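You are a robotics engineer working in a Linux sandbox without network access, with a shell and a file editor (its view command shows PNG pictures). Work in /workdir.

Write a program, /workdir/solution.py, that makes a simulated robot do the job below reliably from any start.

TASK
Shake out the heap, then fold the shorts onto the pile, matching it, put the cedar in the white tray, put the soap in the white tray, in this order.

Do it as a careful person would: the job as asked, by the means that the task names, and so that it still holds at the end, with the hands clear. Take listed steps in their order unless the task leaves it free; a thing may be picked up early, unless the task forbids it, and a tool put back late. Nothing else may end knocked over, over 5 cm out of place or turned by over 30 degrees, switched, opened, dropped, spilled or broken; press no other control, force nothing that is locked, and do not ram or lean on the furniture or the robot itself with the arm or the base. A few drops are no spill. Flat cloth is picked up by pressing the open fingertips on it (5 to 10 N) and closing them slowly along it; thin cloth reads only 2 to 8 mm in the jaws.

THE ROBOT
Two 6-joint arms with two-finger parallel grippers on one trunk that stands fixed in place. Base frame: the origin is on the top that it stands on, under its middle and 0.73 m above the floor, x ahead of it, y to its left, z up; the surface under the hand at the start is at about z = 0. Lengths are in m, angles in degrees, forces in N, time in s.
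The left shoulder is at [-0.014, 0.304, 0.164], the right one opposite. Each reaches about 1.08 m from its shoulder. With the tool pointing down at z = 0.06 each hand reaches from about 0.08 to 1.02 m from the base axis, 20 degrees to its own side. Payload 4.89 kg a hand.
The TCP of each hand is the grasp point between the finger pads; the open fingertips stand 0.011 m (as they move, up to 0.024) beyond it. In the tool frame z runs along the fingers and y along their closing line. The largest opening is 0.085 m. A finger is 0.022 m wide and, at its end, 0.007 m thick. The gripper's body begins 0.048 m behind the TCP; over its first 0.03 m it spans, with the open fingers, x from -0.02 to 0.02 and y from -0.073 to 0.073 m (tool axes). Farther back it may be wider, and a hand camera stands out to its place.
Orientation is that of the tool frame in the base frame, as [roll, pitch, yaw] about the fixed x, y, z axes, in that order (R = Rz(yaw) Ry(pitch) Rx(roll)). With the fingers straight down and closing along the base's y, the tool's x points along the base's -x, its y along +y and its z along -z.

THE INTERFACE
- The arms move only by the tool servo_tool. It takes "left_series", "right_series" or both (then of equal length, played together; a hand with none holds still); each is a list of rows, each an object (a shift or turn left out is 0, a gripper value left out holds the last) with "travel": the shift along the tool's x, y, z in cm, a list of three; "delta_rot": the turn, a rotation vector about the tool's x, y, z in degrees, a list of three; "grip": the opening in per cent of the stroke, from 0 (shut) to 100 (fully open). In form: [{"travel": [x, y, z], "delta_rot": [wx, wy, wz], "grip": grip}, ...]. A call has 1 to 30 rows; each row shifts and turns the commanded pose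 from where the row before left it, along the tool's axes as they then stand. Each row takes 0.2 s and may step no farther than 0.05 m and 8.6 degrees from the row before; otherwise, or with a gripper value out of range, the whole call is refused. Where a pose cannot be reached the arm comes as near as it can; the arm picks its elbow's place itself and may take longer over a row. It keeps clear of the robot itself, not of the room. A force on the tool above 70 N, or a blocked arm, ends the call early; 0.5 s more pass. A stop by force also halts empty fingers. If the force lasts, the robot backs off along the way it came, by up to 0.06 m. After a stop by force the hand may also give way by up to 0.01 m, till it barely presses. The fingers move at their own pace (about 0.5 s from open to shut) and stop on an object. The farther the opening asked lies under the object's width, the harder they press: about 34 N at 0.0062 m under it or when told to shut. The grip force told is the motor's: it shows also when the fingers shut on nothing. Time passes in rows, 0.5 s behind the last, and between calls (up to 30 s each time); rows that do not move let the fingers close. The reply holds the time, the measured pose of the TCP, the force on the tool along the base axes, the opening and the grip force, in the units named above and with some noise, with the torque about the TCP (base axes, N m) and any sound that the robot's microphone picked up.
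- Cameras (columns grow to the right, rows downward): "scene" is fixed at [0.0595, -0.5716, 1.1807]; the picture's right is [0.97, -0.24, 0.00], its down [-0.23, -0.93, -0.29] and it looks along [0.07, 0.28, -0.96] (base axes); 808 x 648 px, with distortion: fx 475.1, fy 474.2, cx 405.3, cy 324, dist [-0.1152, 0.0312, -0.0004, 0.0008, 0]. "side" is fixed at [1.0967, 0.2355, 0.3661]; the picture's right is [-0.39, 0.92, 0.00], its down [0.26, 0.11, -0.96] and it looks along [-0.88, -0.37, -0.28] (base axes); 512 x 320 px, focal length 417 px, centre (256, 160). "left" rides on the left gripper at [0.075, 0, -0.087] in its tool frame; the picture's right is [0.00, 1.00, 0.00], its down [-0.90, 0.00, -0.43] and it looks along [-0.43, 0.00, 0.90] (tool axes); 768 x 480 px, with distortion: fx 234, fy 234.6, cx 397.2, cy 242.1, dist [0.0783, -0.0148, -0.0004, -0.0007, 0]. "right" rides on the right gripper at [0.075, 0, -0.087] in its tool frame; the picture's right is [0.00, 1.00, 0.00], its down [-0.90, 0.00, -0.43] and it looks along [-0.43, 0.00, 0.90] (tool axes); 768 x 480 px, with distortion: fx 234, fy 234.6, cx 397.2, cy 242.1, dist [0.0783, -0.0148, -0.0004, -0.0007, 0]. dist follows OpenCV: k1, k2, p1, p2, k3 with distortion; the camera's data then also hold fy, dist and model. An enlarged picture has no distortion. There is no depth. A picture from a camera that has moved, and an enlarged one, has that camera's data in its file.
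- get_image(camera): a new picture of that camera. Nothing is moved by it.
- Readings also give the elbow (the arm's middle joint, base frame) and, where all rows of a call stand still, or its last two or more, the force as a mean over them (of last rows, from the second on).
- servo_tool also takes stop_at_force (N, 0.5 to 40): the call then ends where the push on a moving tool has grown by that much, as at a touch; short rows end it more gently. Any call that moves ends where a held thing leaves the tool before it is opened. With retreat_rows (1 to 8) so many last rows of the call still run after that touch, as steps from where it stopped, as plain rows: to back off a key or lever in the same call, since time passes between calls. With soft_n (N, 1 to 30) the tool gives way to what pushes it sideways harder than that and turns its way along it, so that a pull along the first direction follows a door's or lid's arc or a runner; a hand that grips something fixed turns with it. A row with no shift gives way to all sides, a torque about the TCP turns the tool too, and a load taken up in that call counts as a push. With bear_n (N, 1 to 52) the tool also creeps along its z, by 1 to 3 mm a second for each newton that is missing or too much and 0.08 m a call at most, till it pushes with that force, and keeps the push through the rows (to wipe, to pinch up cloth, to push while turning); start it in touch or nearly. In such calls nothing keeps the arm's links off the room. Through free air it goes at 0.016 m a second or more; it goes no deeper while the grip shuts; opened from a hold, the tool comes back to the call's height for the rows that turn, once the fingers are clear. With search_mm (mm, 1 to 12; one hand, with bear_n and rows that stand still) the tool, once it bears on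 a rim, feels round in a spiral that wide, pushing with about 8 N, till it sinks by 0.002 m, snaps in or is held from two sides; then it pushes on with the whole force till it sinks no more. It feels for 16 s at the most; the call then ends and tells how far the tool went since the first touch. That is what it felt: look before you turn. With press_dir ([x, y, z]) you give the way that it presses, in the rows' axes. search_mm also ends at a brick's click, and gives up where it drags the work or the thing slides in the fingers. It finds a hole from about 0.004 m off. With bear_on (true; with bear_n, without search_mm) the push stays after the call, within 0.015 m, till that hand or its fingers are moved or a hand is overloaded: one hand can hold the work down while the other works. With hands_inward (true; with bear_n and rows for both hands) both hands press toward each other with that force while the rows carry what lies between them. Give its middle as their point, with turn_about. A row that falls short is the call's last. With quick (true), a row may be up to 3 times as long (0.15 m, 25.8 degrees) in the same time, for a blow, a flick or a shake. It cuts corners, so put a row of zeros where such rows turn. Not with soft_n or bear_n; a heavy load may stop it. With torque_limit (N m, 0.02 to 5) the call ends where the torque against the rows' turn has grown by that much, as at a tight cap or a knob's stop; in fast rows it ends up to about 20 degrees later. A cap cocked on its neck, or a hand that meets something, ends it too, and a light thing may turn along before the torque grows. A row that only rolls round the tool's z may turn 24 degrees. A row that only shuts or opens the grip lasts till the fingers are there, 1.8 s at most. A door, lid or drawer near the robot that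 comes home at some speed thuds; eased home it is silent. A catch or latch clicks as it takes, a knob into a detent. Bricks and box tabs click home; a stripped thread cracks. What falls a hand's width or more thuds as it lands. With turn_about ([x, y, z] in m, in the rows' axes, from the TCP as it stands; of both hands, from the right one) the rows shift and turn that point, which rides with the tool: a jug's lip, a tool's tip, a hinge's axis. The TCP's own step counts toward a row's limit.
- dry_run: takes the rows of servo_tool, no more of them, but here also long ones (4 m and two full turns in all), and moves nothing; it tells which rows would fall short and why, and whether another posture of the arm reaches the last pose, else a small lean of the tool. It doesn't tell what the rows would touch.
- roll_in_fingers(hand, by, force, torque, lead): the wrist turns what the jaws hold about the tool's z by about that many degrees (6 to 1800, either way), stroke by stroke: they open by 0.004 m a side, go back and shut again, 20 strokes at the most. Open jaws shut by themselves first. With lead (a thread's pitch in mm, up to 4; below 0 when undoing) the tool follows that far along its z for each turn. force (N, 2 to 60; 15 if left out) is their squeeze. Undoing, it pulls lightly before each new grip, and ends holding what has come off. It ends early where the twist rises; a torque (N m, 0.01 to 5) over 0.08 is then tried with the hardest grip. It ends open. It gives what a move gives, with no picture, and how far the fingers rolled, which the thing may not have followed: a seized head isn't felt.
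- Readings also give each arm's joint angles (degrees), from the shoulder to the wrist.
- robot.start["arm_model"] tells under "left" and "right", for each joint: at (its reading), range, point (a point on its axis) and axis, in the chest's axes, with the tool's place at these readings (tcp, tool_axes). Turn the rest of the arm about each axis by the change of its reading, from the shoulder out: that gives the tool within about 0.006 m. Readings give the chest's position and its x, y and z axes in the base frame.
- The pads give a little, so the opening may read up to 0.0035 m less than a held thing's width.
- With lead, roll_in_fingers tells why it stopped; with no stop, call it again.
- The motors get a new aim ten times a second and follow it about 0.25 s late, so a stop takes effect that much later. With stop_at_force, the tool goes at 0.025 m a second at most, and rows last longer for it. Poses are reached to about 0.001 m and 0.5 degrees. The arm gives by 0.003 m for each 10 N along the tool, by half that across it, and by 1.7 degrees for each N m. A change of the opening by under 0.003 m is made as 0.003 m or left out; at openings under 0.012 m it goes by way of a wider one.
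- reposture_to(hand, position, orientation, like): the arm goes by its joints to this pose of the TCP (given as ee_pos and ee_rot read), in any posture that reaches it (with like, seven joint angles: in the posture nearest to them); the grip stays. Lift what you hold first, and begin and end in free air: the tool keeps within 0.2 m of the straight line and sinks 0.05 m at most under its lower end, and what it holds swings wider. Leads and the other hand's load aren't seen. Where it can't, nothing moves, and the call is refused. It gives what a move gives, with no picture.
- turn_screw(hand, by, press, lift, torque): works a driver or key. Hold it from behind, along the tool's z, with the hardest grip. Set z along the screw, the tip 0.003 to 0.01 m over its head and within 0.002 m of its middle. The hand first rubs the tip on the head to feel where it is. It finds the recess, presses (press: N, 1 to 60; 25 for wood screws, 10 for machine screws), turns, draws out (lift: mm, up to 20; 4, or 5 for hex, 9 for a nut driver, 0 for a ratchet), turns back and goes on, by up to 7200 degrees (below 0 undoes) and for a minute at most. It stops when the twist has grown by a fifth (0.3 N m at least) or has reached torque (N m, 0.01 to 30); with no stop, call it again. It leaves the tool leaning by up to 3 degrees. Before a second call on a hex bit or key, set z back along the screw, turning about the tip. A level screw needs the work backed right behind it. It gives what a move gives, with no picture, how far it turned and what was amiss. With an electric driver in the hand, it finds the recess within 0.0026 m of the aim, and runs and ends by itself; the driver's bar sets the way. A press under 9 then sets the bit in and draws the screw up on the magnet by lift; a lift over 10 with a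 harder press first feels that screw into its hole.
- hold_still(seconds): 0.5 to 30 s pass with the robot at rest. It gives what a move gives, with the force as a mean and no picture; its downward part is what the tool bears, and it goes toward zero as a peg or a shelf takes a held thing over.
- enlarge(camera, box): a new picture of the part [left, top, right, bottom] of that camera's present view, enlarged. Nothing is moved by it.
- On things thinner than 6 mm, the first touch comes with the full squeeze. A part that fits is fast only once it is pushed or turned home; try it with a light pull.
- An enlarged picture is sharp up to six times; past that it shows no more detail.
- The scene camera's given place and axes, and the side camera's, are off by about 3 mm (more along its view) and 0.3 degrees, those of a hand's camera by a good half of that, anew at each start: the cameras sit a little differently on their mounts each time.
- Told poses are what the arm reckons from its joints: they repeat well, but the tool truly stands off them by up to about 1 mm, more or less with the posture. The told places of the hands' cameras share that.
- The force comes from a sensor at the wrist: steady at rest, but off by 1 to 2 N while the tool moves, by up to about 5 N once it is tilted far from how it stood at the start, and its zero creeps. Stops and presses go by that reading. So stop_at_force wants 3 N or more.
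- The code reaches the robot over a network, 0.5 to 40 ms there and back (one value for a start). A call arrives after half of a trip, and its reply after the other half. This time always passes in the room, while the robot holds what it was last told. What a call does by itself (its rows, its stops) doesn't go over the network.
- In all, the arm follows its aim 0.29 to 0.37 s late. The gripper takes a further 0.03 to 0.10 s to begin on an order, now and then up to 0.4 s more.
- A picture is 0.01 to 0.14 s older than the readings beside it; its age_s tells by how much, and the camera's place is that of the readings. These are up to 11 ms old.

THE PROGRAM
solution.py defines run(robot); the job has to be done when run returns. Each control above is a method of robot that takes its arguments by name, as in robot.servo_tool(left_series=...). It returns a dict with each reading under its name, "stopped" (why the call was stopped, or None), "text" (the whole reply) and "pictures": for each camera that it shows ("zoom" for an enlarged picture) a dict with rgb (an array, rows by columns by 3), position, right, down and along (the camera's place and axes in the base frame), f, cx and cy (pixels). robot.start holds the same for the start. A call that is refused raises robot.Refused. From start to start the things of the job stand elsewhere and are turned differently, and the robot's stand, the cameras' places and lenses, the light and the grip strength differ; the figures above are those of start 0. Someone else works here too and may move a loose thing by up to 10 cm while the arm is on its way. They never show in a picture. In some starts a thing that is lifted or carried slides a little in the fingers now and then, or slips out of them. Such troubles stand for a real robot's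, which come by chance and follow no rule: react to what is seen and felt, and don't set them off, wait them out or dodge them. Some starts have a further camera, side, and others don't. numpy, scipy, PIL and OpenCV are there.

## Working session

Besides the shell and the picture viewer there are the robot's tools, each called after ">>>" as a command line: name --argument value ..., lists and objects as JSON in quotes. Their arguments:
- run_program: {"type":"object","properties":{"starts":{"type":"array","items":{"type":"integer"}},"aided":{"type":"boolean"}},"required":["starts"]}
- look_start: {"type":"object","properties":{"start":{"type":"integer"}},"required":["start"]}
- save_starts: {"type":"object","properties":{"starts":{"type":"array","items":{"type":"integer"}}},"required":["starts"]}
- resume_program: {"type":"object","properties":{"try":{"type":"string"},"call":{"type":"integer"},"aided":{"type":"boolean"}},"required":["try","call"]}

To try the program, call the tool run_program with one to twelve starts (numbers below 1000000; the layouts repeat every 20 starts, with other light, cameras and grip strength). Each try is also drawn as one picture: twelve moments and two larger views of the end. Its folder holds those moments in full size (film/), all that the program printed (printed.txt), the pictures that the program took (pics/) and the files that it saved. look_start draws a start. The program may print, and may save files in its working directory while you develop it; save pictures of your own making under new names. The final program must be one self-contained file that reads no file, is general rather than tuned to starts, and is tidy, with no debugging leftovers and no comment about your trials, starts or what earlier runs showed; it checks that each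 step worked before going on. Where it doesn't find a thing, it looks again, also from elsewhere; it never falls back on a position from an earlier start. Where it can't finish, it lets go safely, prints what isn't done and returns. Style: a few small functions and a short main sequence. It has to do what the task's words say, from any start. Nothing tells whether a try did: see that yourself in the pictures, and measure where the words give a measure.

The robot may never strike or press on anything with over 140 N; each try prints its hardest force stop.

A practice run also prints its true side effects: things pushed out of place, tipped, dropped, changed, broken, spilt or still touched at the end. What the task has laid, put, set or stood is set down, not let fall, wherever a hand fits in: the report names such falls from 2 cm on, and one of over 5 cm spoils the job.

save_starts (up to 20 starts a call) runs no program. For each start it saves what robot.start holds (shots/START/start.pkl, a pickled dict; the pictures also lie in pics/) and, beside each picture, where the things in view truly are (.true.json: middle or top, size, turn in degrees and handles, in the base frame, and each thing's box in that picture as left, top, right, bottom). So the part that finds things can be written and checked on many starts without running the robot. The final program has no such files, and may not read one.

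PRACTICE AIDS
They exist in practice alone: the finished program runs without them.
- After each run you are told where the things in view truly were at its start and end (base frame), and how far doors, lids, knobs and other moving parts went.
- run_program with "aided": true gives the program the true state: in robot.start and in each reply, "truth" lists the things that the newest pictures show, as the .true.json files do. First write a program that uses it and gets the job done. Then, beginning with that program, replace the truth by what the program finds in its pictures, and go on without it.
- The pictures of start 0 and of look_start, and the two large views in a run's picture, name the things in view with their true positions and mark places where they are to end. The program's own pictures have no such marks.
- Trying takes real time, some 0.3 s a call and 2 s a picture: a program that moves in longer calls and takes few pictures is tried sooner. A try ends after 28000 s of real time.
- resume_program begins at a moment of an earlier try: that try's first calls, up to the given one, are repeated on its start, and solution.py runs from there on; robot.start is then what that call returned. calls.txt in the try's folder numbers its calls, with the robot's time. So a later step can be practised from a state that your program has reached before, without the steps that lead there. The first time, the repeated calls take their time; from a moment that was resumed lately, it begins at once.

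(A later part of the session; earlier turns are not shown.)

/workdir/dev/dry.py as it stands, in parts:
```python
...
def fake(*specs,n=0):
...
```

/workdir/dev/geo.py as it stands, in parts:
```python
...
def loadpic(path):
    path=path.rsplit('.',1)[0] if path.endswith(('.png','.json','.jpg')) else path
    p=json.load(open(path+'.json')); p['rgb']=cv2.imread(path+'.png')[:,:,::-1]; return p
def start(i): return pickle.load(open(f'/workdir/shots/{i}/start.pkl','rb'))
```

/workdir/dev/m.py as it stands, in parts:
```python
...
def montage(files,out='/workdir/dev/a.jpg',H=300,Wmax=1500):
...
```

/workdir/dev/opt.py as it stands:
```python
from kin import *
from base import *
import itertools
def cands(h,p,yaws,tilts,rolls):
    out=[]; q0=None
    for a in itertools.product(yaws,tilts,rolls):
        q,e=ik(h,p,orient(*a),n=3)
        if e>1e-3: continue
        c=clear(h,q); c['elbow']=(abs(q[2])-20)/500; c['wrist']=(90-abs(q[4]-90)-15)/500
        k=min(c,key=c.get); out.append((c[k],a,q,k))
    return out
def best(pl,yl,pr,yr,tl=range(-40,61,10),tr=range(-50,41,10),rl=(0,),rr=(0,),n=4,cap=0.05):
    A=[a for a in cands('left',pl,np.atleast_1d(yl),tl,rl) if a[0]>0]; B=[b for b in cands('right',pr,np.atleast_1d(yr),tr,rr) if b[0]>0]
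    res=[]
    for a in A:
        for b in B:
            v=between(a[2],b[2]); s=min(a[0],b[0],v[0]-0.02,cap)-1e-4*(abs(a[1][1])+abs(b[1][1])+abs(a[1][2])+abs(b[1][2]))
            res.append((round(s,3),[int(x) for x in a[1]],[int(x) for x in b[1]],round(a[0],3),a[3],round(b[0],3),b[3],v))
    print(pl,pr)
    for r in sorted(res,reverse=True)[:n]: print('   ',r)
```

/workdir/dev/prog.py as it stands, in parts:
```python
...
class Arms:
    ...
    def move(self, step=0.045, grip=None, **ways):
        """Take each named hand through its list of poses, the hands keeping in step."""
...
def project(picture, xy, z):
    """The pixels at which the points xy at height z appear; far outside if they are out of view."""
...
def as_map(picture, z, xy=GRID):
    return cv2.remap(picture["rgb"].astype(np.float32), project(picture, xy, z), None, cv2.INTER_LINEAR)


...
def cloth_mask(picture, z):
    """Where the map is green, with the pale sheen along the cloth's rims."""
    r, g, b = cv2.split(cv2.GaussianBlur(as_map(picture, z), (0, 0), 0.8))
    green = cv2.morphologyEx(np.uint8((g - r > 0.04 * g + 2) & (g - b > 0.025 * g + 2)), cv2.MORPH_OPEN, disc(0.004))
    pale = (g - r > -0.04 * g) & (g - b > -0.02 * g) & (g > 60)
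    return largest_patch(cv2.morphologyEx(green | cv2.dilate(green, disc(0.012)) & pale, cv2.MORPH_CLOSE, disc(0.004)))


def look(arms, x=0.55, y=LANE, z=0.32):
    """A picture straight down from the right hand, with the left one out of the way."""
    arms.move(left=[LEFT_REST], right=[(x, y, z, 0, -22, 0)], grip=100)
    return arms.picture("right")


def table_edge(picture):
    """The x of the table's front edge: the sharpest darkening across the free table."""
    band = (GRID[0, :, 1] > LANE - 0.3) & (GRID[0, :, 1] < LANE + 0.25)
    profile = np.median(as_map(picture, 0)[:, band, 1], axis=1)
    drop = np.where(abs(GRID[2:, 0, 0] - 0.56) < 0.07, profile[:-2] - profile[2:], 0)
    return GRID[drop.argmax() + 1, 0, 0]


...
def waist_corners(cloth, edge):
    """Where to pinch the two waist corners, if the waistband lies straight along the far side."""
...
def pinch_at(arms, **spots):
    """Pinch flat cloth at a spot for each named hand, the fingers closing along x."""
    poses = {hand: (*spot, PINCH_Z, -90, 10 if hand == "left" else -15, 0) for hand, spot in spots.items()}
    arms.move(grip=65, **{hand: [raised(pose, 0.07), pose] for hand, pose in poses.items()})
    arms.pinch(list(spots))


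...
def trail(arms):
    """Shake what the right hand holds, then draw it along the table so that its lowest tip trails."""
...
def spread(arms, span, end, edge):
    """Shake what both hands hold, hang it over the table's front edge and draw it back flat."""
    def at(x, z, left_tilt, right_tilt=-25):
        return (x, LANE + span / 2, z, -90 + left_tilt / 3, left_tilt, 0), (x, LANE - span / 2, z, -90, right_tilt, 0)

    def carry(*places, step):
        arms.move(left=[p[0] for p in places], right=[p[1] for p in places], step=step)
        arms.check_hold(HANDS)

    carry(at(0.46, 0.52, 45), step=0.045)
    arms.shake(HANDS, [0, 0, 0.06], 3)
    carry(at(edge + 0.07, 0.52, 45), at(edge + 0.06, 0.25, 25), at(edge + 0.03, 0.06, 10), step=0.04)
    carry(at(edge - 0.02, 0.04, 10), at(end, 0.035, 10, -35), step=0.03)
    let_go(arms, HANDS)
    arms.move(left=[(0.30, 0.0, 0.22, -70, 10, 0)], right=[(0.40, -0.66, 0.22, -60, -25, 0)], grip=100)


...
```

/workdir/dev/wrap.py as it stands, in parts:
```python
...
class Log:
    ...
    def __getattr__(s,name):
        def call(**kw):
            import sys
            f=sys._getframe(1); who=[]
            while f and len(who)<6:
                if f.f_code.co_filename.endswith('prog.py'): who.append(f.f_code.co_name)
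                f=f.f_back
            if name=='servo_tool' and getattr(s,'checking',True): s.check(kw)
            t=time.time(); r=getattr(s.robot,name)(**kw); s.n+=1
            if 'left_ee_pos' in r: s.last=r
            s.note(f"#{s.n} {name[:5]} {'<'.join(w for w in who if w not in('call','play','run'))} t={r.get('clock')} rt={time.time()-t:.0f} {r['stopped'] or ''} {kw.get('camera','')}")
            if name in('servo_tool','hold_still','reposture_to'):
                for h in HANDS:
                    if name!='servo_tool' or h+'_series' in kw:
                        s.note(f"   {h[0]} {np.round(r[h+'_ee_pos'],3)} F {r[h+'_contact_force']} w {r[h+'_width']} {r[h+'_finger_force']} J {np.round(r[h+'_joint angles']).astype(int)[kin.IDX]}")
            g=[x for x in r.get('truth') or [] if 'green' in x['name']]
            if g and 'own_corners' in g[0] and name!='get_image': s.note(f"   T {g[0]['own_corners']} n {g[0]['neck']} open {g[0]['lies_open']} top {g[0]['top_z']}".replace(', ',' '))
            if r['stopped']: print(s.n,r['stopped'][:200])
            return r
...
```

```bash
cd /workdir/dev; cat > t1.py <<'E'
import prog, geo, numpy as np, cv2, m
out=[]
for f in ['../runs/012_start0/pics/082_right','../runs/009_start0/pics/065_right']:
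    p=geo.loadpic(f); print(p['position'],p['along'])
    e=prog.table_edge(p); c=prog.cloth_mask(p,0.008); print(e, prog.waist_corners(c,e))
    im=prog.as_map(p,0.008)[:,:,::-1].astype(np.uint8).copy()
    cv2.drawContours(im,cv2.findContours(c,0,1)[0],-1,(0,0,255),1)
    out.append(im[::-1,::-1][:,250:])
m.montage(out,H=630)
from opt import *
for z in (0.45,0.48,0.52):
  for x in (0.46,0.63):
    best((x,-0.12,z),[-90,-75,-60],(x,-0.68,z),[-90,-75],n=2)
E
python3 t1.py
```

```text
[0.407, -0.3983, 0.4075] [0.1034, -0.0058, -0.9946]
waist [ 0.568 -0.112] [ 0.57  -0.688] 0.5760034722117567 0.023860967273730785 False
0.5760000000000001 None
[0.391, -0.4193, 0.4398] [0.0062, -0.0034, -1.0]
waist [ 0.504 -0.192] [ 0.564 -0.572] 0.3847076812334269 0.037431017633522724 False
0.5660000000000001 None
(0.46, -0.12, 0.45) (0.46, -0.68, 0.45)
    (0.049, [-60, 10, 0], [-75, 0, 0], np.float64(0.07), 'elbow', 0.082, 'fore', (0.229, 'fing', 'elbow'))
    (0.049, [-60, 10, 0], [-90, 0, 0], np.float64(0.07), 'elbow', 0.082, 'fore', (0.229, 'fing', 'elbow'))
(0.63, -0.12, 0.45) (0.63, -0.68, 0.45)
    (0.047, [-60, 30, 0], [-75, 0, 0], 0.069, 'board', np.float64(0.063), 'elbow', (0.327, 'fing', 'elbow'))
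    (0.047, [-60, 30, 0], [-90, 0, 0], 0.069, 'board', np.float64(0.063), 'elbow', (0.327, 'fing', 'elbow'))
(0.46, -0.12, 0.48) (0.46, -0.68, 0.48)
    (0.049, [-60, 10, 0], [-75, 0, 0], np.float64(0.056), 'elbow', 0.082, 'fore', (0.222, 'fing', 'elbow'))
    (0.049, [-60, 10, 0], [-90, 0, 0], np.float64(0.056), 'elbow', 0.082, 'fore', (0.222, 'fing', 'elbow'))
(0.63, -0.12, 0.48) (0.63, -0.68, 0.48)
    (0.046, [-60, 30, 0], [-75, 10, 0], np.float64(0.058), 'elbow', np.float64(0.068), 'elbow', (0.328, 'fing', 'elbow'))
    (0.046, [-60, 30, 0], [-90, 10, 0], np.float64(0.058), 'elbow', np.float64(0.063), 'elbow', (0.322, 'fing', 'elbow'))
(0.46, -0.12, 0.52) (0.46, -0.68, 0.52)
    (0.048, [-60, 20, 0], [-75, 0, 0], np.float64(0.066), 'elbow', 0.082, 'fore', (0.219, 'fing', 'elbow'))
    (0.048, [-60, 20, 0], [-90, 0, 0], np.float64(0.066), 'elbow', 0.082, 'fore', (0.219, 'fing', 'elbow'))
(0.63, -0.12, 0.52) (0.63, -0.68, 0.52)
    (0.044, [-60, 40, 0], [-75, 20, 0], 0.069, 'board', np.float64(0.069), 'elbow', (0.331, 'fing', 'elbow'))
    (0.044, [-60, 40, 0], [-90, 20, 0], 0.069, 'board', np.float64(0.058), 'elbow', (0.32, 'fing', 'elbow'))
```

View /workdir/dev/a.jpg

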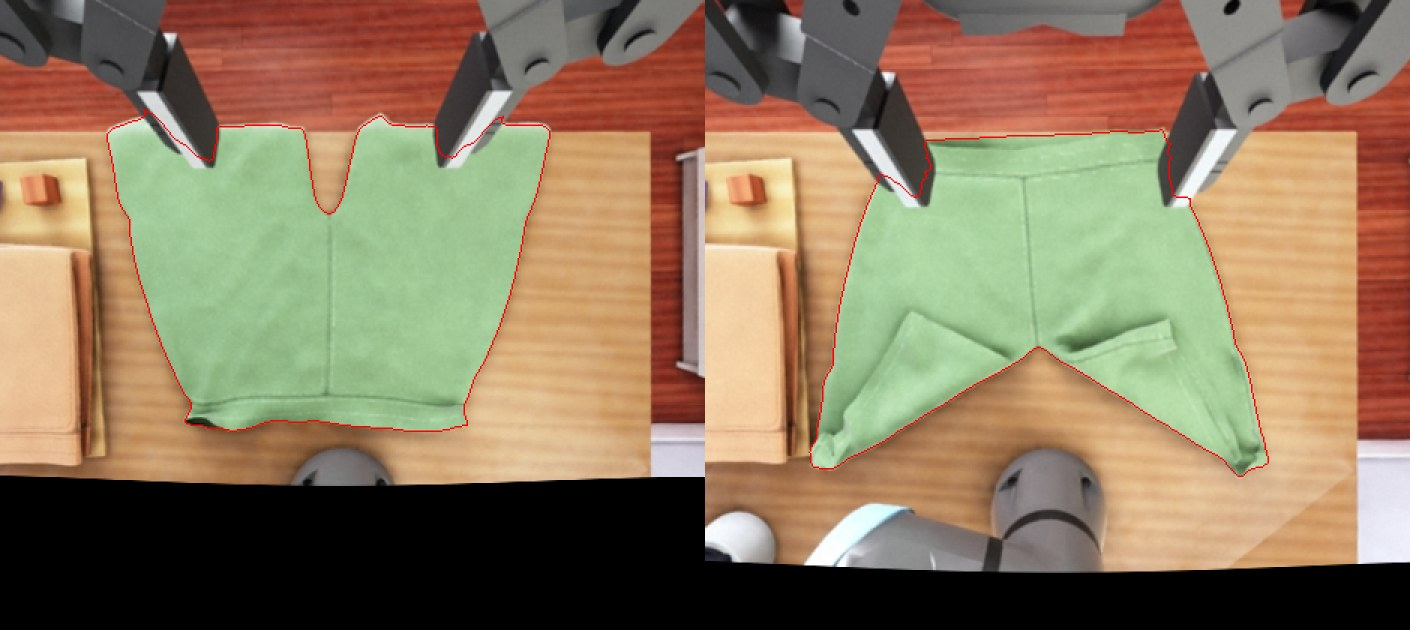

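```bash
cd /workdir/dev; python3 - <<'E'
import re
s=open('prog.py').read()
s=s.replace('''    def at(x, z, left_tilt, right_tilt=-25):''','''    def at(x, z, left_tilt, right_tilt):''')
s=s.replace('''carry(at(0.46, 0.52, 45), step=0.045)''','''carry(at(0.48, 0.50, 45, 0), step=0.045)''')
s=s.replace('''carry(at(edge + 0.07, 0.52, 45), at(edge + 0.06, 0.25, 25), at(edge + 0.03, 0.06, 10), step=0.04)
    carry(at(edge - 0.02, 0.04, 10), at(end, 0.035, 10, -35), step=0.03)''','''carry(at(edge + 0.07, 0.49, 50, 15), at(edge + 0.06, 0.25, 30, -10), at(edge + 0.03, 0.06, 15, -15), step=0.04)
    carry(at(edge - 0.02, 0.04, 10, -15), at(end, 0.035, 10, -35), step=0.03)''')
open('prog.py','w').write(s)
E
cat > t2.py <<'E'
from dry import fake
import prog, numpy as np
from prog import *
for span,end in((0.56,0.115),(0.34,0.195)):
    a=Arms(fake(n=0))
    look(a)
    if span>0.5:
        a.move(right=[(0.3,-0.3,0.08,26,-25,0)])
        trail(a); pinch_at(a,left=(0.4,-0.25))
    else:
        pinch_at(a,left=(0.53,-0.23),right=(0.53,-0.57))
    print('spread'); spread(a,span,end,0.57); look(a); print(a.now['clock'])
E
python3 t2.py
```

```text
spread
39.7
spread
25.5
```

```bash
cat /workdir/solution.py
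```

```text
import sys; sys.path.insert(0,'/workdir/dev')
import prog, wrap
def run(robot): prog.run(wrap.Log(robot))
```

>>> run_program --starts '[0,1,2]' --aided true

```text
start 0: the program crashed; ended at 2 s after 2 calls; force stops 0; side effects: none; picture: runs/019_start0/film.png
truly, at the start (base frame, m): green shorts middle [0.299, -0.319, 0.033], its own corners (two of the hem, then the upper outer ends) [[0.253, -0.309, 0.001], [0.262, -0.438, 0.001], [0.367, -0.437, 0.006], [0.392, -0.289, 0.002]], the middle of its top edge [0.319, -0.395, 0.001], 18% lying open; cedar middle [0.481, -0.028, 0.02], turned 100.0 degrees; cedar dish top [0.467, 0.186, 0.012], turned 94.0 degrees; soap middle [0.476, 0.052, 0.018], turned 85.0 degrees; white tray middle [0.467, 0.186, 0.017], turned 94.0 degrees; linen board middle [0.317, 0.082, 0.004], turned 94.0 degrees; folded orange shorts middle [0.264, 0.082, 0.032], turned 95.0 degrees; folded orange shorts middle [0.283, 0.082, 0.016], turned 92.0 degrees
truly, at the end (base frame, m): green shorts middle [0.299, -0.319, 0.033], its own corners (two of the hem, then the upper outer ends) [[0.253, -0.309, 0.001], [0.262, -0.438, 0.001], [0.367, -0.437, 0.006], [0.392, -0.289, 0.002]], the middle of its top edge [0.319, -0.395, 0.001], 18% lying open; cedar middle [0.481, -0.028, 0.02], turned 100.0 degrees; cedar dish top [0.467, 0.186, 0.012], turned 94.0 degrees; soap middle [0.476, 0.052, 0.018], turned 85.0 degrees; white tray middle [0.467, 0.186, 0.017], turned 94.0 degrees; linen board middle [0.317, 0.082, 0.004], turned 94.0 degrees; folded orange shorts middle [0.264, 0.082, 0.032], turned 95.0 degrees; folded orange shorts middle [0.283, 0.082, 0.016], turned 92.0 degrees
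Traceback (most recent call last):
  File "solution.py", line 3, in run
    def run(robot): prog.run(wrap.Log(robot))
                    ~~~~~~~~^^^^^^^^^^^^^^^^^
  File "/workdir/dev/prog.py", line 262, in run
    shake_out(Arms(robot))
    ~~~~~~~~~^^^^^^^^^^^^^
  File "/workdir/dev/prog.py", line 233, in shake_out
    edge, direction = table_edge(look(arms)), None
                      ~~~~~~~~~~^^^^^^^^^^^^
  File "/workdir/dev/prog.py", line 152, in table_edge
    profile = np.median(as_map(picture, 0)[:, band, 1], axis=1)
                        ~~~~~~^^^^^^^^^^^^
  File "/workdir/dev/prog.py", line 120, in as_map
    return cv2.remap(picture["rgb"].astype(np.float32), project(picture, xy, z), None, cv2.INTER_LINEAR)
                                                        ~~~~~~~^^^^^^^^^^^^^^^^
  File "/workdir/dev/prog.py", line 111, in project
    k1, k2, p1, p2, k3 = picture.get("dist") or [0] * 5
                         ^^^^^^^^^^^^^^^^^^^^^^^^^^^^^^
ValueError: The truth value of an array with more than one element is ambiguous. Use a.any() or a.all()

start 1: the program crashed; ended at 2 s after 2 calls; force stops 0; side effects: none; picture: runs/019_start1/film.png
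truly, at the start (base frame, m): green shorts middle [0.299, -0.319, 0.033], its own corners (two of the hem, then the upper outer ends) [[0.253, -0.309, 0.001], [0.262, -0.438, 0.001], [0.367, -0.437, 0.006], [0.392, -0.289, 0.002]], the middle of its top edge [0.319, -0.395, 0.001], 18% lying open; cedar middle [0.458, -0.009, 0.02], turned 89.0 degrees; cedar dish top [0.486, 0.204, 0.012], turned 83.0 degrees; soap middle [0.469, 0.07, 0.018], turned 74.0 degrees; white tray middle [0.486, 0.204, 0.017], turned 83.0 degrees; linen board middle [0.318, 0.13, 0.004], turned 83.0 degrees; folded orange shorts middle [0.267, 0.141, 0.032], turned 84.0 degrees; folded orange shorts middle [0.286, 0.133, 0.016], turned 81.0 degrees
truly, at the end (base frame, m): green shorts middle [0.299, -0.319, 0.033], its own corners (two of the hem, then the upper outer ends) [[0.253, -0.309, 0.001], [0.262, -0.438, 0.001], [0.367, -0.437, 0.006], [0.392, -0.289, 0.002]], the middle of its top edge [0.319, -0.395, 0.001], 18% lying open; cedar middle [0.458, -0.009, 0.02], turned 89.0 degrees; cedar dish top [0.486, 0.204, 0.012], turned 83.0 degrees; soap middle [0.469, 0.07, 0.018], turned 74.0 degrees; white tray middle [0.486, 0.204, 0.017], turned 83.0 degrees; folded orange shorts middle [0.267, 0.141, 0.032], turned 84.0 degrees; linen board middle [0.318, 0.13, 0.004], turned 83.0 degrees; folded orange shorts middle [0.286, 0.133, 0.016], turned 81.0 degrees
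Traceback (most recent call last):
  File "solution.py", line 3, in run
    def run(robot): prog.run(wrap.Log(robot))
                    ~~~~~~~~^^^^^^^^^^^^^^^^^
  File "/workdir/dev/prog.py", line 262, in run
    shake_out(Arms(robot))
    ~~~~~~~~~^^^^^^^^^^^^^
  File "/workdir/dev/prog.py", line 233, in shake_out
    edge, direction = table_edge(look(arms)), None
                      ~~~~~~~~~~^^^^^^^^^^^^
  File "/workdir/dev/prog.py", line 152, in table_edge
    profile = np.median(as_map(picture, 0)[:, band, 1], axis=1)
                        ~~~~~~^^^^^^^^^^^^
  File "/workdir/dev/prog.py", line 120, in as_map
    return cv2.remap(picture["rgb"].astype(np.float32), project(picture, xy, z), None, cv2.INTER_LINEAR)
                                                        ~~~~~~~^^^^^^^^^^^^^^^^
  File "/workdir/dev/prog.py", line 111, in project
    k1, k2, p1, p2, k3 = picture.get("dist") or [0] * 5
                         ^^^^^^^^^^^^^^^^^^^^^^^^^^^^^^
ValueError: The truth value of an array with more than one element is ambiguous. Use a.any() or a.all()

start 2: the program crashed; ended at 2 s after 2 calls; force stops 0; side effects: none; picture: runs/019_start2/film.png
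truly, at the start (base frame, m): green shorts middle [0.311, -0.361, 0.033], its own corners (two of the hem, then the upper outer ends) [[0.357, -0.371, 0.001], [0.348, -0.242, 0.001], [0.243, -0.243, 0.006], [0.218, -0.391, 0.002]], the middle of its top edge [0.291, -0.285, 0.001], 18% lying open; cedar middle [0.488, 0.013, 0.02], turned 101.0 degrees; cedar dish top [0.468, 0.227, 0.012], turned 95.0 degrees; soap middle [0.48, 0.093, 0.018], turned 86.0 degrees; white tray middle [0.468, 0.227, 0.017], turned 95.0 degrees; linen board middle [0.32, 0.118, 0.004], turned 95.0 degrees; folded orange shorts middle [0.268, 0.117, 0.032], turned 97.0 degrees; folded orange shorts middle [0.286, 0.117, 0.016], turned 94.0 degrees
truly, at the end (base frame, m): green shorts middle [0.311, -0.361, 0.033], its own corners (two of the hem, then the upper outer ends) [[0.357, -0.371, 0.001], [0.348, -0.242, 0.001], [0.243, -0.243, 0.006], [0.218, -0.391, 0.002]], the middle of its top edge [0.291, -0.285, 0.001], 18% lying open; cedar middle [0.488, 0.013, 0.02], turned 101.0 degrees; cedar dish top [0.468, 0.227, 0.012], turned 95.0 degrees; soap middle [0.48, 0.093, 0.018], turned 86.0 degrees; white tray middle [0.468, 0.227, 0.017], turned 95.0 degrees; linen board middle [0.32, 0.118, 0.004], turned 95.0 degrees; folded orange shorts middle [0.268, 0.117, 0.032], turned 97.0 degrees; folded orange shorts middle [0.286, 0.117, 0.016], turned 94.0 degrees
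Traceback (most recent call last):
  File "solution.py", line 3, in run
    def run(robot): prog.run(wrap.Log(robot))
                    ~~~~~~~~^^^^^^^^^^^^^^^^^
  File "/workdir/dev/prog.py", line 262, in run
    shake_out(Arms(robot))
    ~~~~~~~~~^^^^^^^^^^^^^
  File "/workdir/dev/prog.py", line 233, in shake_out
    edge, direction = table_edge(look(arms)), None
                      ~~~~~~~~~~^^^^^^^^^^^^
  File "/workdir/dev/prog.py", line 152, in table_edge
    profile = np.median(as_map(picture, 0)[:, band, 1], axis=1)
                        ~~~~~~^^^^^^^^^^^^
  File "/workdir/dev/prog.py", line 120, in as_map
    return cv2.remap(picture["rgb"].astype(np.float32), project(picture, xy, z), None, cv2.INTER_LINEAR)
                                                        ~~~~~~~^^^^^^^^^^^^^^^^
  File "/workdir/dev/prog.py", line 111, in project
    k1, k2, p1, p2, k3 = picture.get("dist") or [0] * 5
                         ^^^^^^^^^^^^^^^^^^^^^^^^^^^^^^
ValueError: The truth value of an array with more than one element is ambiguous. Use a.any() or a.all()
```

```bash
cd /workdir/dev; sed -i 's/picture.get("dist") or \[0\] \* 5/picture.get("dist", [0] * 5)/' prog.py
python3 - <<'E'
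s=open('/workdir/dev/geo.py').read()
s=s.replace("p['rgb']=cv2.imread(path+'.png')[:,:,::-1]; return p","p={k:(np.array(v) if isinstance(v,list) else v) for k,v in p.items()}; p['rgb']=cv2.imread(path+'.png')[:,:,::-1]; return p")
open('/workdir/dev/geo.py','w').write(s)
s=open('/workdir/dev/wrap.py').read()
s=s.replace("rt={time.time()-t:.0f}","rt={time.time()-t:.0f} {time.strftime('%H:%M:%S')}")
open('/workdir/dev/wrap.py','w').write(s)
E
python3 t1.py | head -3
```

```text
[ 0.407  -0.3983  0.4075] [ 0.1034 -0.0058 -0.9946]
waist [ 0.568 -0.112] [ 0.57  -0.688] 0.5760034722117567 0.023860967273730785 False
0.5760000000000001 None
```

>>> run_program --starts '[0,2,3]' --aided true

```text
start 0: the program ran to its end; ended at 103 s after 42 calls; force stops 0; side effects: none; picture: runs/020_start0/film.png
truly, at the start (base frame, m): green shorts middle [0.299, -0.319, 0.033], its own corners (two of the hem, then the upper outer ends) [[0.253, -0.309, 0.001], [0.262, -0.438, 0.001], [0.367, -0.437, 0.006], [0.392, -0.289, 0.002]], the middle of its top edge [0.319, -0.395, 0.001], 18% lying open; cedar middle [0.481, -0.028, 0.02], turned 100.0 degrees; cedar dish top [0.467, 0.186, 0.012], turned 94.0 degrees; soap middle [0.476, 0.052, 0.018], turned 85.0 degrees; white tray middle [0.467, 0.186, 0.017], turned 94.0 degrees; linen board middle [0.317, 0.082, 0.004], turned 94.0 degrees; folded orange shorts middle [0.264, 0.082, 0.032], turned 95.0 degrees; folded orange shorts middle [0.283, 0.082, 0.016], turned 92.0 degrees
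truly, at the end (base frame, m): green shorts middle [0.382, -0.393, 0.001], its own corners (two of the hem, then the upper outer ends) [[0.574, -0.679, -0.039], [0.584, -0.095, -0.038], [0.17, -0.215, 0.026], [0.173, -0.566, 0.024]], the middle of its top edge [0.152, -0.394, 0.002], 86% lying open; cedar middle [0.481, -0.028, 0.02], turned 100.0 degrees; cedar dish top [0.467, 0.186, 0.012], turned 94.0 degrees; soap middle [0.476, 0.052, 0.018], turned 85.0 degrees; white tray middle [0.467, 0.186, 0.017], turned 94.0 degrees; linen board middle [0.317, 0.082, 0.004], turned 94.0 degrees; folded orange shorts middle [0.264, 0.082, 0.032], turned 95.0 degrees; folded orange shorts middle [0.283, 0.082, 0.016], turned 92.0 degrees
edge 0.5680000000000001
tip [ 0.45966213 -0.48148774] [ 0.462 -0.464] 0.44556401335835005
tip [ 0.36681481 -0.26687037] [ 0.368 -0.248] 0.6392949945056663
waist [ 0.552 -0.222] [ 0.556 -0.592] 0.37002162098990926 0.0042267800346797975 True

start 2: the program ran to its end; ended at 135 s after 53 calls; force stops 0; side effects: none; picture: runs/020_start2/film.png
truly, at the start (base frame, m): green shorts middle [0.311, -0.361, 0.033], its own corners (two of the hem, then the upper outer ends) [[0.357, -0.371, 0.001], [0.348, -0.242, 0.001], [0.243, -0.243, 0.006], [0.218, -0.391, 0.002]], the middle of its top edge [0.291, -0.285, 0.001], 18% lying open; cedar middle [0.488, 0.013, 0.02], turned 101.0 degrees; cedar dish top [0.468, 0.227, 0.012], turned 95.0 degrees; soap middle [0.48, 0.093, 0.018], turned 86.0 degrees; white tray middle [0.468, 0.227, 0.017], turned 95.0 degrees; linen board middle [0.32, 0.118, 0.004], turned 95.0 degrees; folded orange shorts middle [0.268, 0.117, 0.032], turned 97.0 degrees; folded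 orange shorts middle [0.286, 0.117, 0.016], turned 94.0 degrees
truly, at the end (base frame, m): green shorts middle [0.385, -0.387, 0.001], its own corners (two of the hem, then the upper outer ends) [[0.592, -0.093, -0.024], [0.59, -0.677, -0.046], [0.161, -0.566, 0.018], [0.165, -0.22, 0.027]], the middle of its top edge [0.167, -0.387, 0.005], 85% lying open; cedar middle [0.488, 0.013, 0.02], turned 101.0 degrees; cedar dish top [0.468, 0.227, 0.012], turned 95.0 degrees; soap middle [0.48, 0.093, 0.018], turned 86.0 degrees; white tray middle [0.468, 0.227, 0.017], turned 95.0 degrees; linen board middle [0.32, 0.118, 0.004], turned 95.0 degrees; folded orange shorts middle [0.268, 0.117, 0.032], turned 97.0 degrees; folded orange shorts middle [0.286, 0.117, 0.016], turned 94.0 degrees
edge 0.5640000000000001
tip [ 0.3657151  -0.55451282] [ 0.366 -0.536] 0.3815879190959798
tip [ 0.35986047 -0.37756977] [ 0.354 -0.36 ] 0.5407248745896567
tip [ 0.43003279 -0.2922623 ] [ 0.43  -0.272] 0.617294289622057
waist [ 0.542 -0.218] [ 0.542 -0.572] 0.3540000000000001 0.01200000000000001 True

start 3: the program ran to its end; ended at 135 s after 53 calls; force stops 0; side effects: none; picture: runs/020_start3/film.png
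truly, at the start (base frame, m): green shorts middle [0.311, -0.311, 0.033], its own corners (two of the hem, then the upper outer ends) [[0.357, -0.321, 0.001], [0.348, -0.192, 0.001], [0.243, -0.193, 0.006], [0.218, -0.341, 0.002]], the middle of its top edge [0.291, -0.235, 0.001], 18% lying open; cedar middle [0.466, -0.027, 0.02], turned 91.0 degrees; cedar dish top [0.483, 0.188, 0.012], turned 85.0 degrees; soap middle [0.472, 0.053, 0.018], turned 76.0 degrees; white tray middle [0.483, 0.188, 0.017], turned 85.0 degrees; linen board middle [0.319, 0.106, 0.004], turned 85.0 degrees; folded orange shorts middle [0.267, 0.113, 0.032], turned 87.0 degrees; folded orange shorts middle [0.288, 0.11, 0.016], turned 84.0 degrees
truly, at the end (base frame, m): green shorts middle [0.389, -0.396, 0.0], its own corners (two of the hem, then the upper outer ends) [[0.581, -0.1, -0.045], [0.589, -0.694, -0.047], [0.176, -0.576, 0.027], [0.183, -0.216, 0.024]], the middle of its top edge [0.173, -0.391, 0.005], 84% lying open; cedar middle [0.466, -0.027, 0.02], turned 91.0 degrees; cedar dish top [0.483, 0.188, 0.012], turned 85.0 degrees; soap middle [0.472, 0.053, 0.018], turned 76.0 degrees; white tray middle [0.483, 0.188, 0.017], turned 85.0 degrees; linen board middle [0.319, 0.106, 0.004], turned 85.0 degrees; folded orange shorts middle [0.267, 0.113, 0.032], turned 87.0 degrees; folded orange shorts middle [0.288, 0.11, 0.016], turned 84.0 degrees
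edge 0.5640000000000001
tip [ 0.38365591 -0.55753405] [ 0.386 -0.538] 0.3817889731252069
tip [ 0.32887931 -0.35618391] [ 0.33  -0.338] 0.5589246550296382
tip [ 0.34772662 -0.25239568] [ 0.34  -0.234] 0.6575087071666809
waist [ 0.548 -0.226] [ 0.546 -0.598] 0.3720053763052358 0.00923642565095814 True
```

```bash
cd /workdir; for r in 0 2 3; do grep '^#' runs/020_start$r/log.txt | sed -n '1p;$p'; done; grep '^#' runs/020_start2/log.txt; grep WARN runs/020*/log.txt; cd dev; python3 - <<'E'
import m,glob
fs=[]
for r in (0,2,3): fs+=sorted(glob.glob(f'/workdir/runs/020_start{r}/pics/*.png'))
fs=[f for f in fs if '/000_' not in f]
m.montage(fs,H=230)
E
```

```text
#1 servo move<look<shake_out t=2.3 rt=4 09:37:58  
#42 get_i picture<look<shake_out t=None rt=2 09:53:24  right
#1 servo move<look<shake_out t=2.1 rt=3 09:38:00  
#53 get_i picture<look<shake_out t=None rt=2 10:01:05  right
#1 servo move<look<shake_out t=2.9 rt=4 09:37:57  
#53 get_i picture<look<shake_out t=None rt=2 10:00:58  right
#1 servo move<look<shake_out t=2.1 rt=3 09:38:00  
#2 get_i picture<look<shake_out t=None rt=2 09:38:02  right
#3 get_i picture<shake_out t=None rt=2 09:38:03  right
#4 servo move<grab_heap<shake_out t=4.6 rt=8 09:38:11  
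#5 servo grip<grab_heap<shake_out t=7.0 rt=32 09:38:43  
#6 servo move<trail<shake_out t=11.7 rt=64 09:39:48  
#7 servo shake<trail<shake_out t=14.0 rt=25 09:40:13  
#8 servo move<trail<shake_out t=19.7 rt=51 09:41:04  
#9 get_i picture<shake_out t=None rt=3 09:41:07  left
#10 servo move<shake_out t=21.4 rt=19 09:41:26  
#11 servo grip<let_go<shake_out t=23.9 rt=24 09:41:50  
#12 servo move<let_go<shake_out t=24.9 rt=9 09:41:59  
#13 servo move<look<shake_out t=28.9 rt=9 09:42:08  
#14 get_i picture<look<shake_out t=None rt=2 09:42:10  right
#15 servo move<pinch_at<shake_out t=32.6 rt=9 09:42:19  
#16 servo pinch<pinch_at<shake_out t=35.6 rt=31 09:42:50  
#17 servo move<trail<shake_out t=40.8 rt=57 09:43:46  
#18 servo shake<trail<shake_out t=43.0 rt=23 09:44:09  
#19 servo move<trail<shake_out t=48.8 rt=45 09:44:54  
#20 get_i picture<shake_out t=None rt=3 09:44:57  left
#21 servo move<shake_out t=50.4 rt=16 09:45:13  
#22 servo grip<let_go<shake_out t=51.5 rt=10 09:45:23  
#23 servo move<let_go<shake_out t=52.5 rt=8 09:45:31  
#24 servo move<look<shake_out t=56.6 rt=12 09:45:43  
#25 get_i picture<look<shake_out t=None rt=3 09:45:46  right
#26 servo move<pinch_at<shake_out t=60.3 rt=7 09:45:53  
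#27 servo pinch<pinch_at<shake_out t=64.0 rt=37 09:46:30  
#28 servo move<trail<shake_out t=67.8 rt=40 09:47:10  
#29 servo shake<trail<shake_out t=70.1 rt=18 09:47:28  
#30 servo move<trail<shake_out t=75.0 rt=40 09:48:08  
#31 get_i picture<shake_out t=None rt=2 09:48:10  left
#32 servo move<pinch_at<shake_out t=78.3 rt=27 09:48:37  
#33 servo pinch<pinch_at<shake_out t=81.4 rt=41 09:49:19  
#34 servo move<carry<spread<shake_out t=84.4 rt=44 09:50:03  
#35 servo shake<spread<shake_out t=87.5 rt=53 09:50:57  
#36 servo move<carry<spread<shake_out t=91.3 rt=50 09:51:47  
#37 servo move<carry<spread<shake_out t=95.4 rt=81 09:53:08  
#38 servo grip<let_go<spread<shake_out t=96.6 rt=22 09:53:30  
#39 servo move<let_go<spread<shake_out t=97.7 rt=16 09:53:46  
#40 servo move<spread<shake_out t=100.6 rt=14 09:54:00  
#41 servo move<look<shake_out t=103.9 rt=5 09:54:05  
#42 get_i picture<look<shake_out t=None rt=3 09:54:08  right
#43 servo move<pinch_at<shake_out t=107.6 rt=11 09:54:20  
#44 servo pinch<pinch_at<shake_out t=115.2 rt=147 09:56:47  
#45 servo move<carry<spread<shake_out t=118.2 rt=65 09:57:53  
#46 servo shake<spread<shake_out t=121.2 rt=39 09:58:31  
#47 servo move<carry<spread<shake_out t=125.1 rt=46 09:59:18  
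#48 servo move<carry<spread<shake_out t=128.6 rt=64 10:00:21  
#49 servo grip<let_go<spread<shake_out t=129.6 rt=14 10:00:35  
#50 servo move<let_go<spread<shake_out t=130.6 rt=13 10:00:48  
#51 servo move<spread<shake_out t=132.7 rt=10 10:00:58  
#52 servo move<look<shake_out t=135.0 rt=5 10:01:03  
#53 get_i picture<look<shake_out t=None rt=2 10:01:05  right
```

View /workdir/dev/a.jpg

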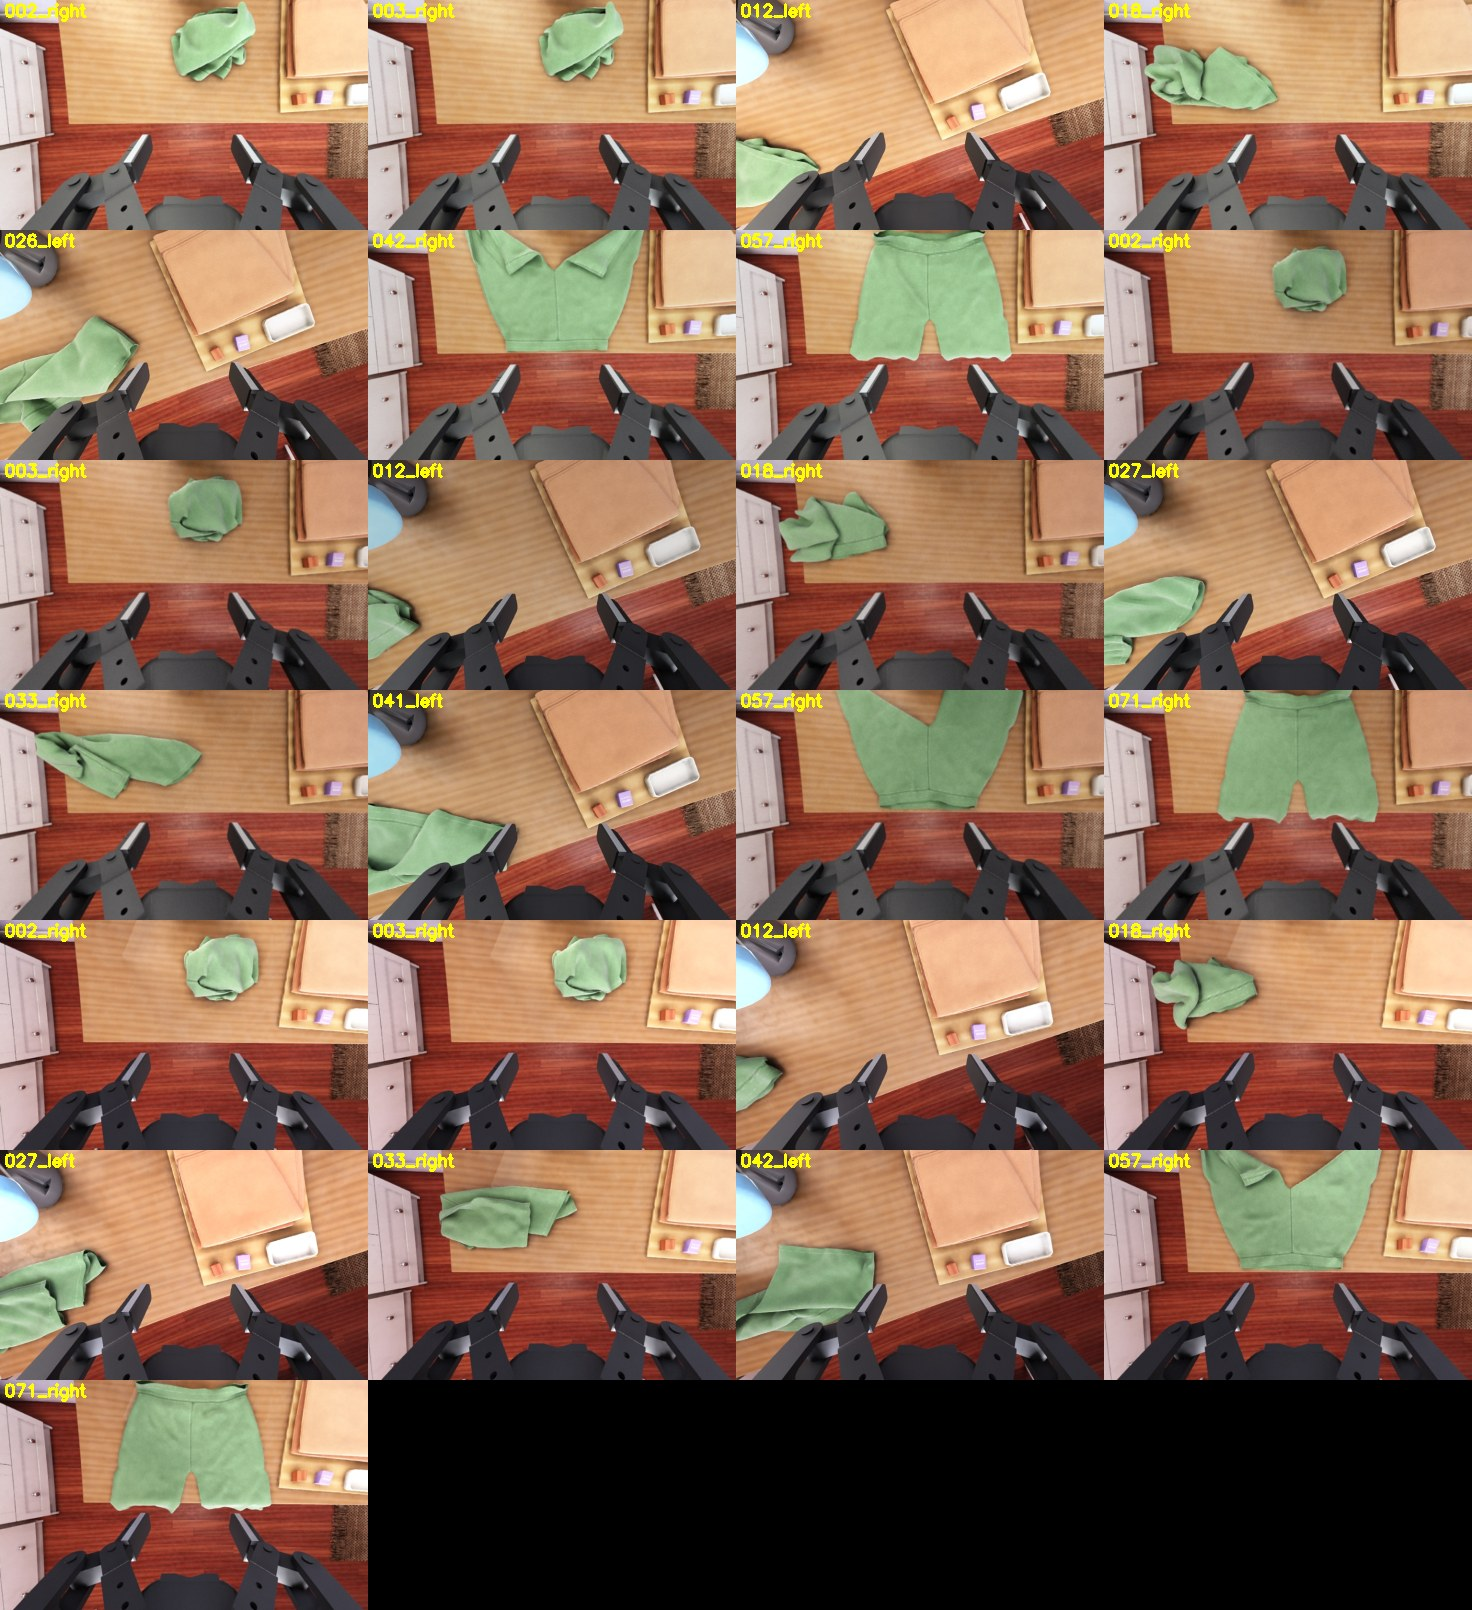

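```bash
cd /workdir; cat runs/016_start0/solution.py runs/017_start0/solution.py runs/018_start0/solution.py; ls runs/017_start0/pics; cd dev; python3 - <<'E'
import m,glob,geo,cv2
a=geo.top(geo.loadpic(sorted(glob.glob('/workdir/runs/017_start0/pics/*right.png'))[-1]),0.006,x=(0.05,0.65),y=(-0.65,0.0),res=0.001)
b=geo.top(geo.loadpic('/workdir/runs/018_start0/pics/122_right'),0.05,x=(0.0,0.6),y=(-0.25,0.4),res=0.001)
m.montage([a,b],H=640)
E
```

```text
import sys; sys.path.insert(0,'/workdir/dev')
from base import *

def run(robot):
    b = Bot(robot)
    L=orient(0,-33); R=orient(0,-33)
    b.move(right=([0.55,-0.42,0.12],R), grip=65)
    b.move(left=[([0.27,-0.15,0.12],L),([0.22,-0.399,0.06],L),([0.205,-0.399,0.027],L)], grip=65)
    b.move(right=[([0.46,-0.401,0.06],R),([0.437,-0.401,0.027],R)], grip=65)
    pinch(b,HANDS,start=65,n=3)
    b.pic('side')
    b.move(left=[([0.29,-0.36,0.15],orient(-15,-25)),([0.36,-0.25,0.3],orient(-55,0)),([0.48,-0.175,0.40],orient(-90,20))],
           right=[([0.505,-0.44,0.15],orient(-5,-42)),([0.495,-0.435,0.3],orient(-55,-30)),([0.48,-0.405,0.38],orient(-90,-25))], step=0.035)
    b.pic('side')
    L=orient(-90,20); R=orient(-90,-25)
    b.move(left=[([0.63,-0.175,0.40],L),([0.62,-0.175,0.06],L)], right=[([0.63,-0.405,0.38],R),([0.62,-0.405,0.06],R)], step=0.035)
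    b.pic('side')
    L=orient(-90,10); R=orient(-90,-35)
    b.move(left=[([0.56,-0.175,0.035],L),([0.31,-0.175,0.035],L)], right=[([0.56,-0.405,0.035],R),([0.31,-0.405,0.035],R)], step=0.025)
    b.pic('side')
    b.move(left=(None,None), right=(None,None), grip=45)
    b.move(left=[([0.30,-0.16,0.12],None),([0.35,0.1,0.3],orient(-45,0))], right=[([0.31,-0.45,0.1],None),([0.40,-0.5,0.25],orient(-45,-20)),([0.48,-0.38,0.25],orient(0,-20))], grip=100)
    b.pic('right'); b.pic('side')
import sys; sys.path.insert(0,'/workdir/dev')
from base import *

def run(robot):
    b = Bot(robot)
    b.move(left=[([0.29,-0.38,0.10],orient(-5,-30)),([0.36,-0.31,0.19],orient(-30,-12)),([0.43,-0.27,0.32],orient(-55,20)),([0.48,-0.25,0.52],orient(-75,50))],
           right=[([0.515,-0.41,0.07],orient(0,-40)),([0.54,-0.43,0.13],orient(-25,-40)),([0.53,-0.44,0.22],orient(-55,-30)),([0.48,-0.426,0.372],orient(-90,-30))], step=0.035)
    b.pic('side')
    L=orient(-75,55); R=orient(-90,-30)
    b.move(left=[([0.61,-0.27,0.52],L),([0.61,-0.27,0.2],orient(-75,35))], right=[([0.61,-0.446,0.372],R),([0.61,-0.446,0.052],R)], step=0.035)
    b.pic('side')
    l=[];r=[]
    for s in np.linspace(0,1,7)[1:]:
        f=np.radians(90)*min(1,s*1.3); p=np.array([0.61-0.285*s,-0.446+0.041*s,0.035])
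        r.append((p,orient(-90+28*np.sin(f),-25))); l.append((p+[-0.11*np.sin(f),0.183+0.02*s,0.13*np.cos(f)+0.008],orient(-75,35-8*s)))
    b.move(left=l,right=r,step=0.028)
    b.pic('side')
    b.move(left=(None,None), right=(None,None), grip=45)
    b.move(left=[([0.22,-0.15,0.12],None),([0.35,0.1,0.3],orient(-45,0))], right=[([0.37,-0.45,0.1],None),([0.48,-0.33,0.25],orient(0,-20))], grip=100)
    b.pic('right'); b.pic('side')
import sys; sys.path.insert(0,'/workdir/dev')
from base import *

def run(robot):
    b = Bot(robot)
    L=orient(27,-15); R=orient(27,0)
    b.move(right=[([0.341,-0.412,0.08],R),([0.341,-0.412,0.032],R)], grip=75)
    b.move(left=[([0.53,-0.15,0.15],L),([0.523,-0.32,0.08],L),([0.523,-0.32,0.032],L)], grip=75)
    pinch(b,HANDS,start=75,n=3)
    b.pic('side')
    def at(x,y,z,yaw,roll=0,w=0.204):
        v=np.array([np.cos(np.radians(yaw)),np.sin(np.radians(yaw)),0])
        return (np.array([x,y,z])+v*w,orient(yaw,-15 if yaw<60 else 5,roll)),(np.array([x,y,z]),orient(yaw,0,roll))
    def go(*ws,**kw): 
        w=[at(*a) for a in ws]; b.move(left=[a[0] for a in w],right=[a[1] for a in w],**kw)
    go((0.345,-0.39,0.2,30),(0.37,-0.33,0.32,45),(0.36,-0.2,0.33,75,10),(0.25,-0.07,0.33,91,30),step=0.04)
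    b.pic('side')
    go((0.135,-0.055,0.31,91,45),step=0.025)
    b.call('hold_still',seconds=0.6); b.pic('side')
    go((0.205,-0.054,0.22,91,40),(0.30,-0.052,0.145,91,35),(0.385,-0.05,0.078,91,30),step=0.025)
    b.pic('side')
    b.move(left=(None,None), right=(None,None), grip=45)
    go((0.42,-0.05,0.14,91,30),step=0.03)
    b.move(left=([0.45,0.4,0.3],orient(45,0)), right=[([0.44,-0.05,0.25],orient(45,0)),([0.36,0.05,0.28],orient(0,-25))], grip=100)
    b.pic('right'); b.pic('side')
    print(truth(b))
090_side.json
090_side.png
093_side.json
093_side.png
095_side.json
095_side.png
098_side.json
098_side.png
101_right.json
101_right.png
102_side.json
102_side.png
```

View /workdir/dev/a.jpg

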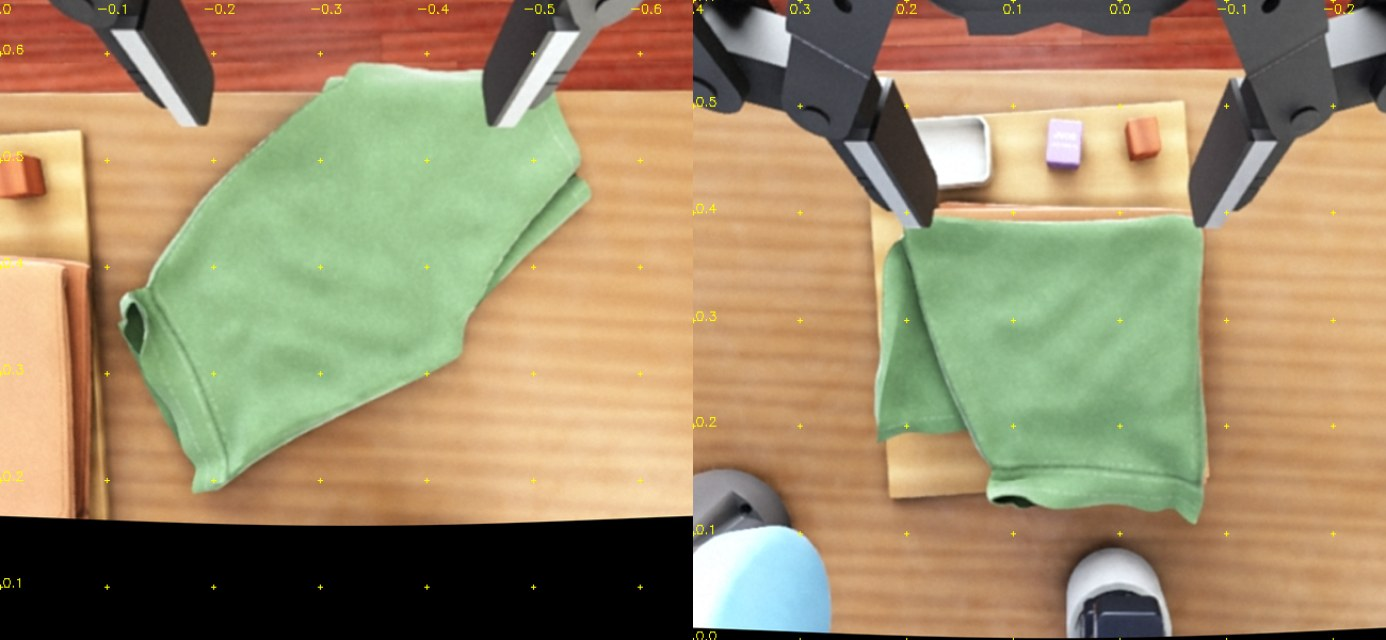

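```bash
cd /workdir/dev; cat > t3.py <<'E'
import m,glob,geo,cv2,json,numpy as np
out=[]
for n in range(0,12):
    p=geo.loadpic(f'/workdir/shots/{n}/pics/000_left')
    t=[x for x in json.load(open(f'/workdir/shots/{n}/pics/000_scene.true.json'))['things'] if 'orange' in x['name']]
    t=max(t,key=lambda x:x['centre'][2])
    a=np.radians(t['yaw']-90); R=np.array([[np.cos(a),-np.sin(a)],[np.sin(a),np.cos(a)]])
    u,v=np.meshgrid(np.arange(0.26,-0.19,-0.001),np.arange(0.22,-0.22,-0.001),indexing='ij')
    xy=np.stack([u,v],-1)@R.T+t['centre'][:2]
    uv=geo.project(p,np.concatenate([xy,xy[...,:1]*0+0.034],-1)).astype(np.float32)
    im=cv2.remap(np.ascontiguousarray(p['rgb'][:,:,::-1]),uv[...,0],uv[...,1],cv2.INTER_CUBIC)
    for su in(-1,1):
        for sv in(-1,1): cv2.drawMarker(im,(int(220-sv*158.5),int(260-su*139)),(255,0,0),0,8)
    out.append(im)
m.montage(out,H=380)
E
python3 t3.py
```

```text
(no output)
```

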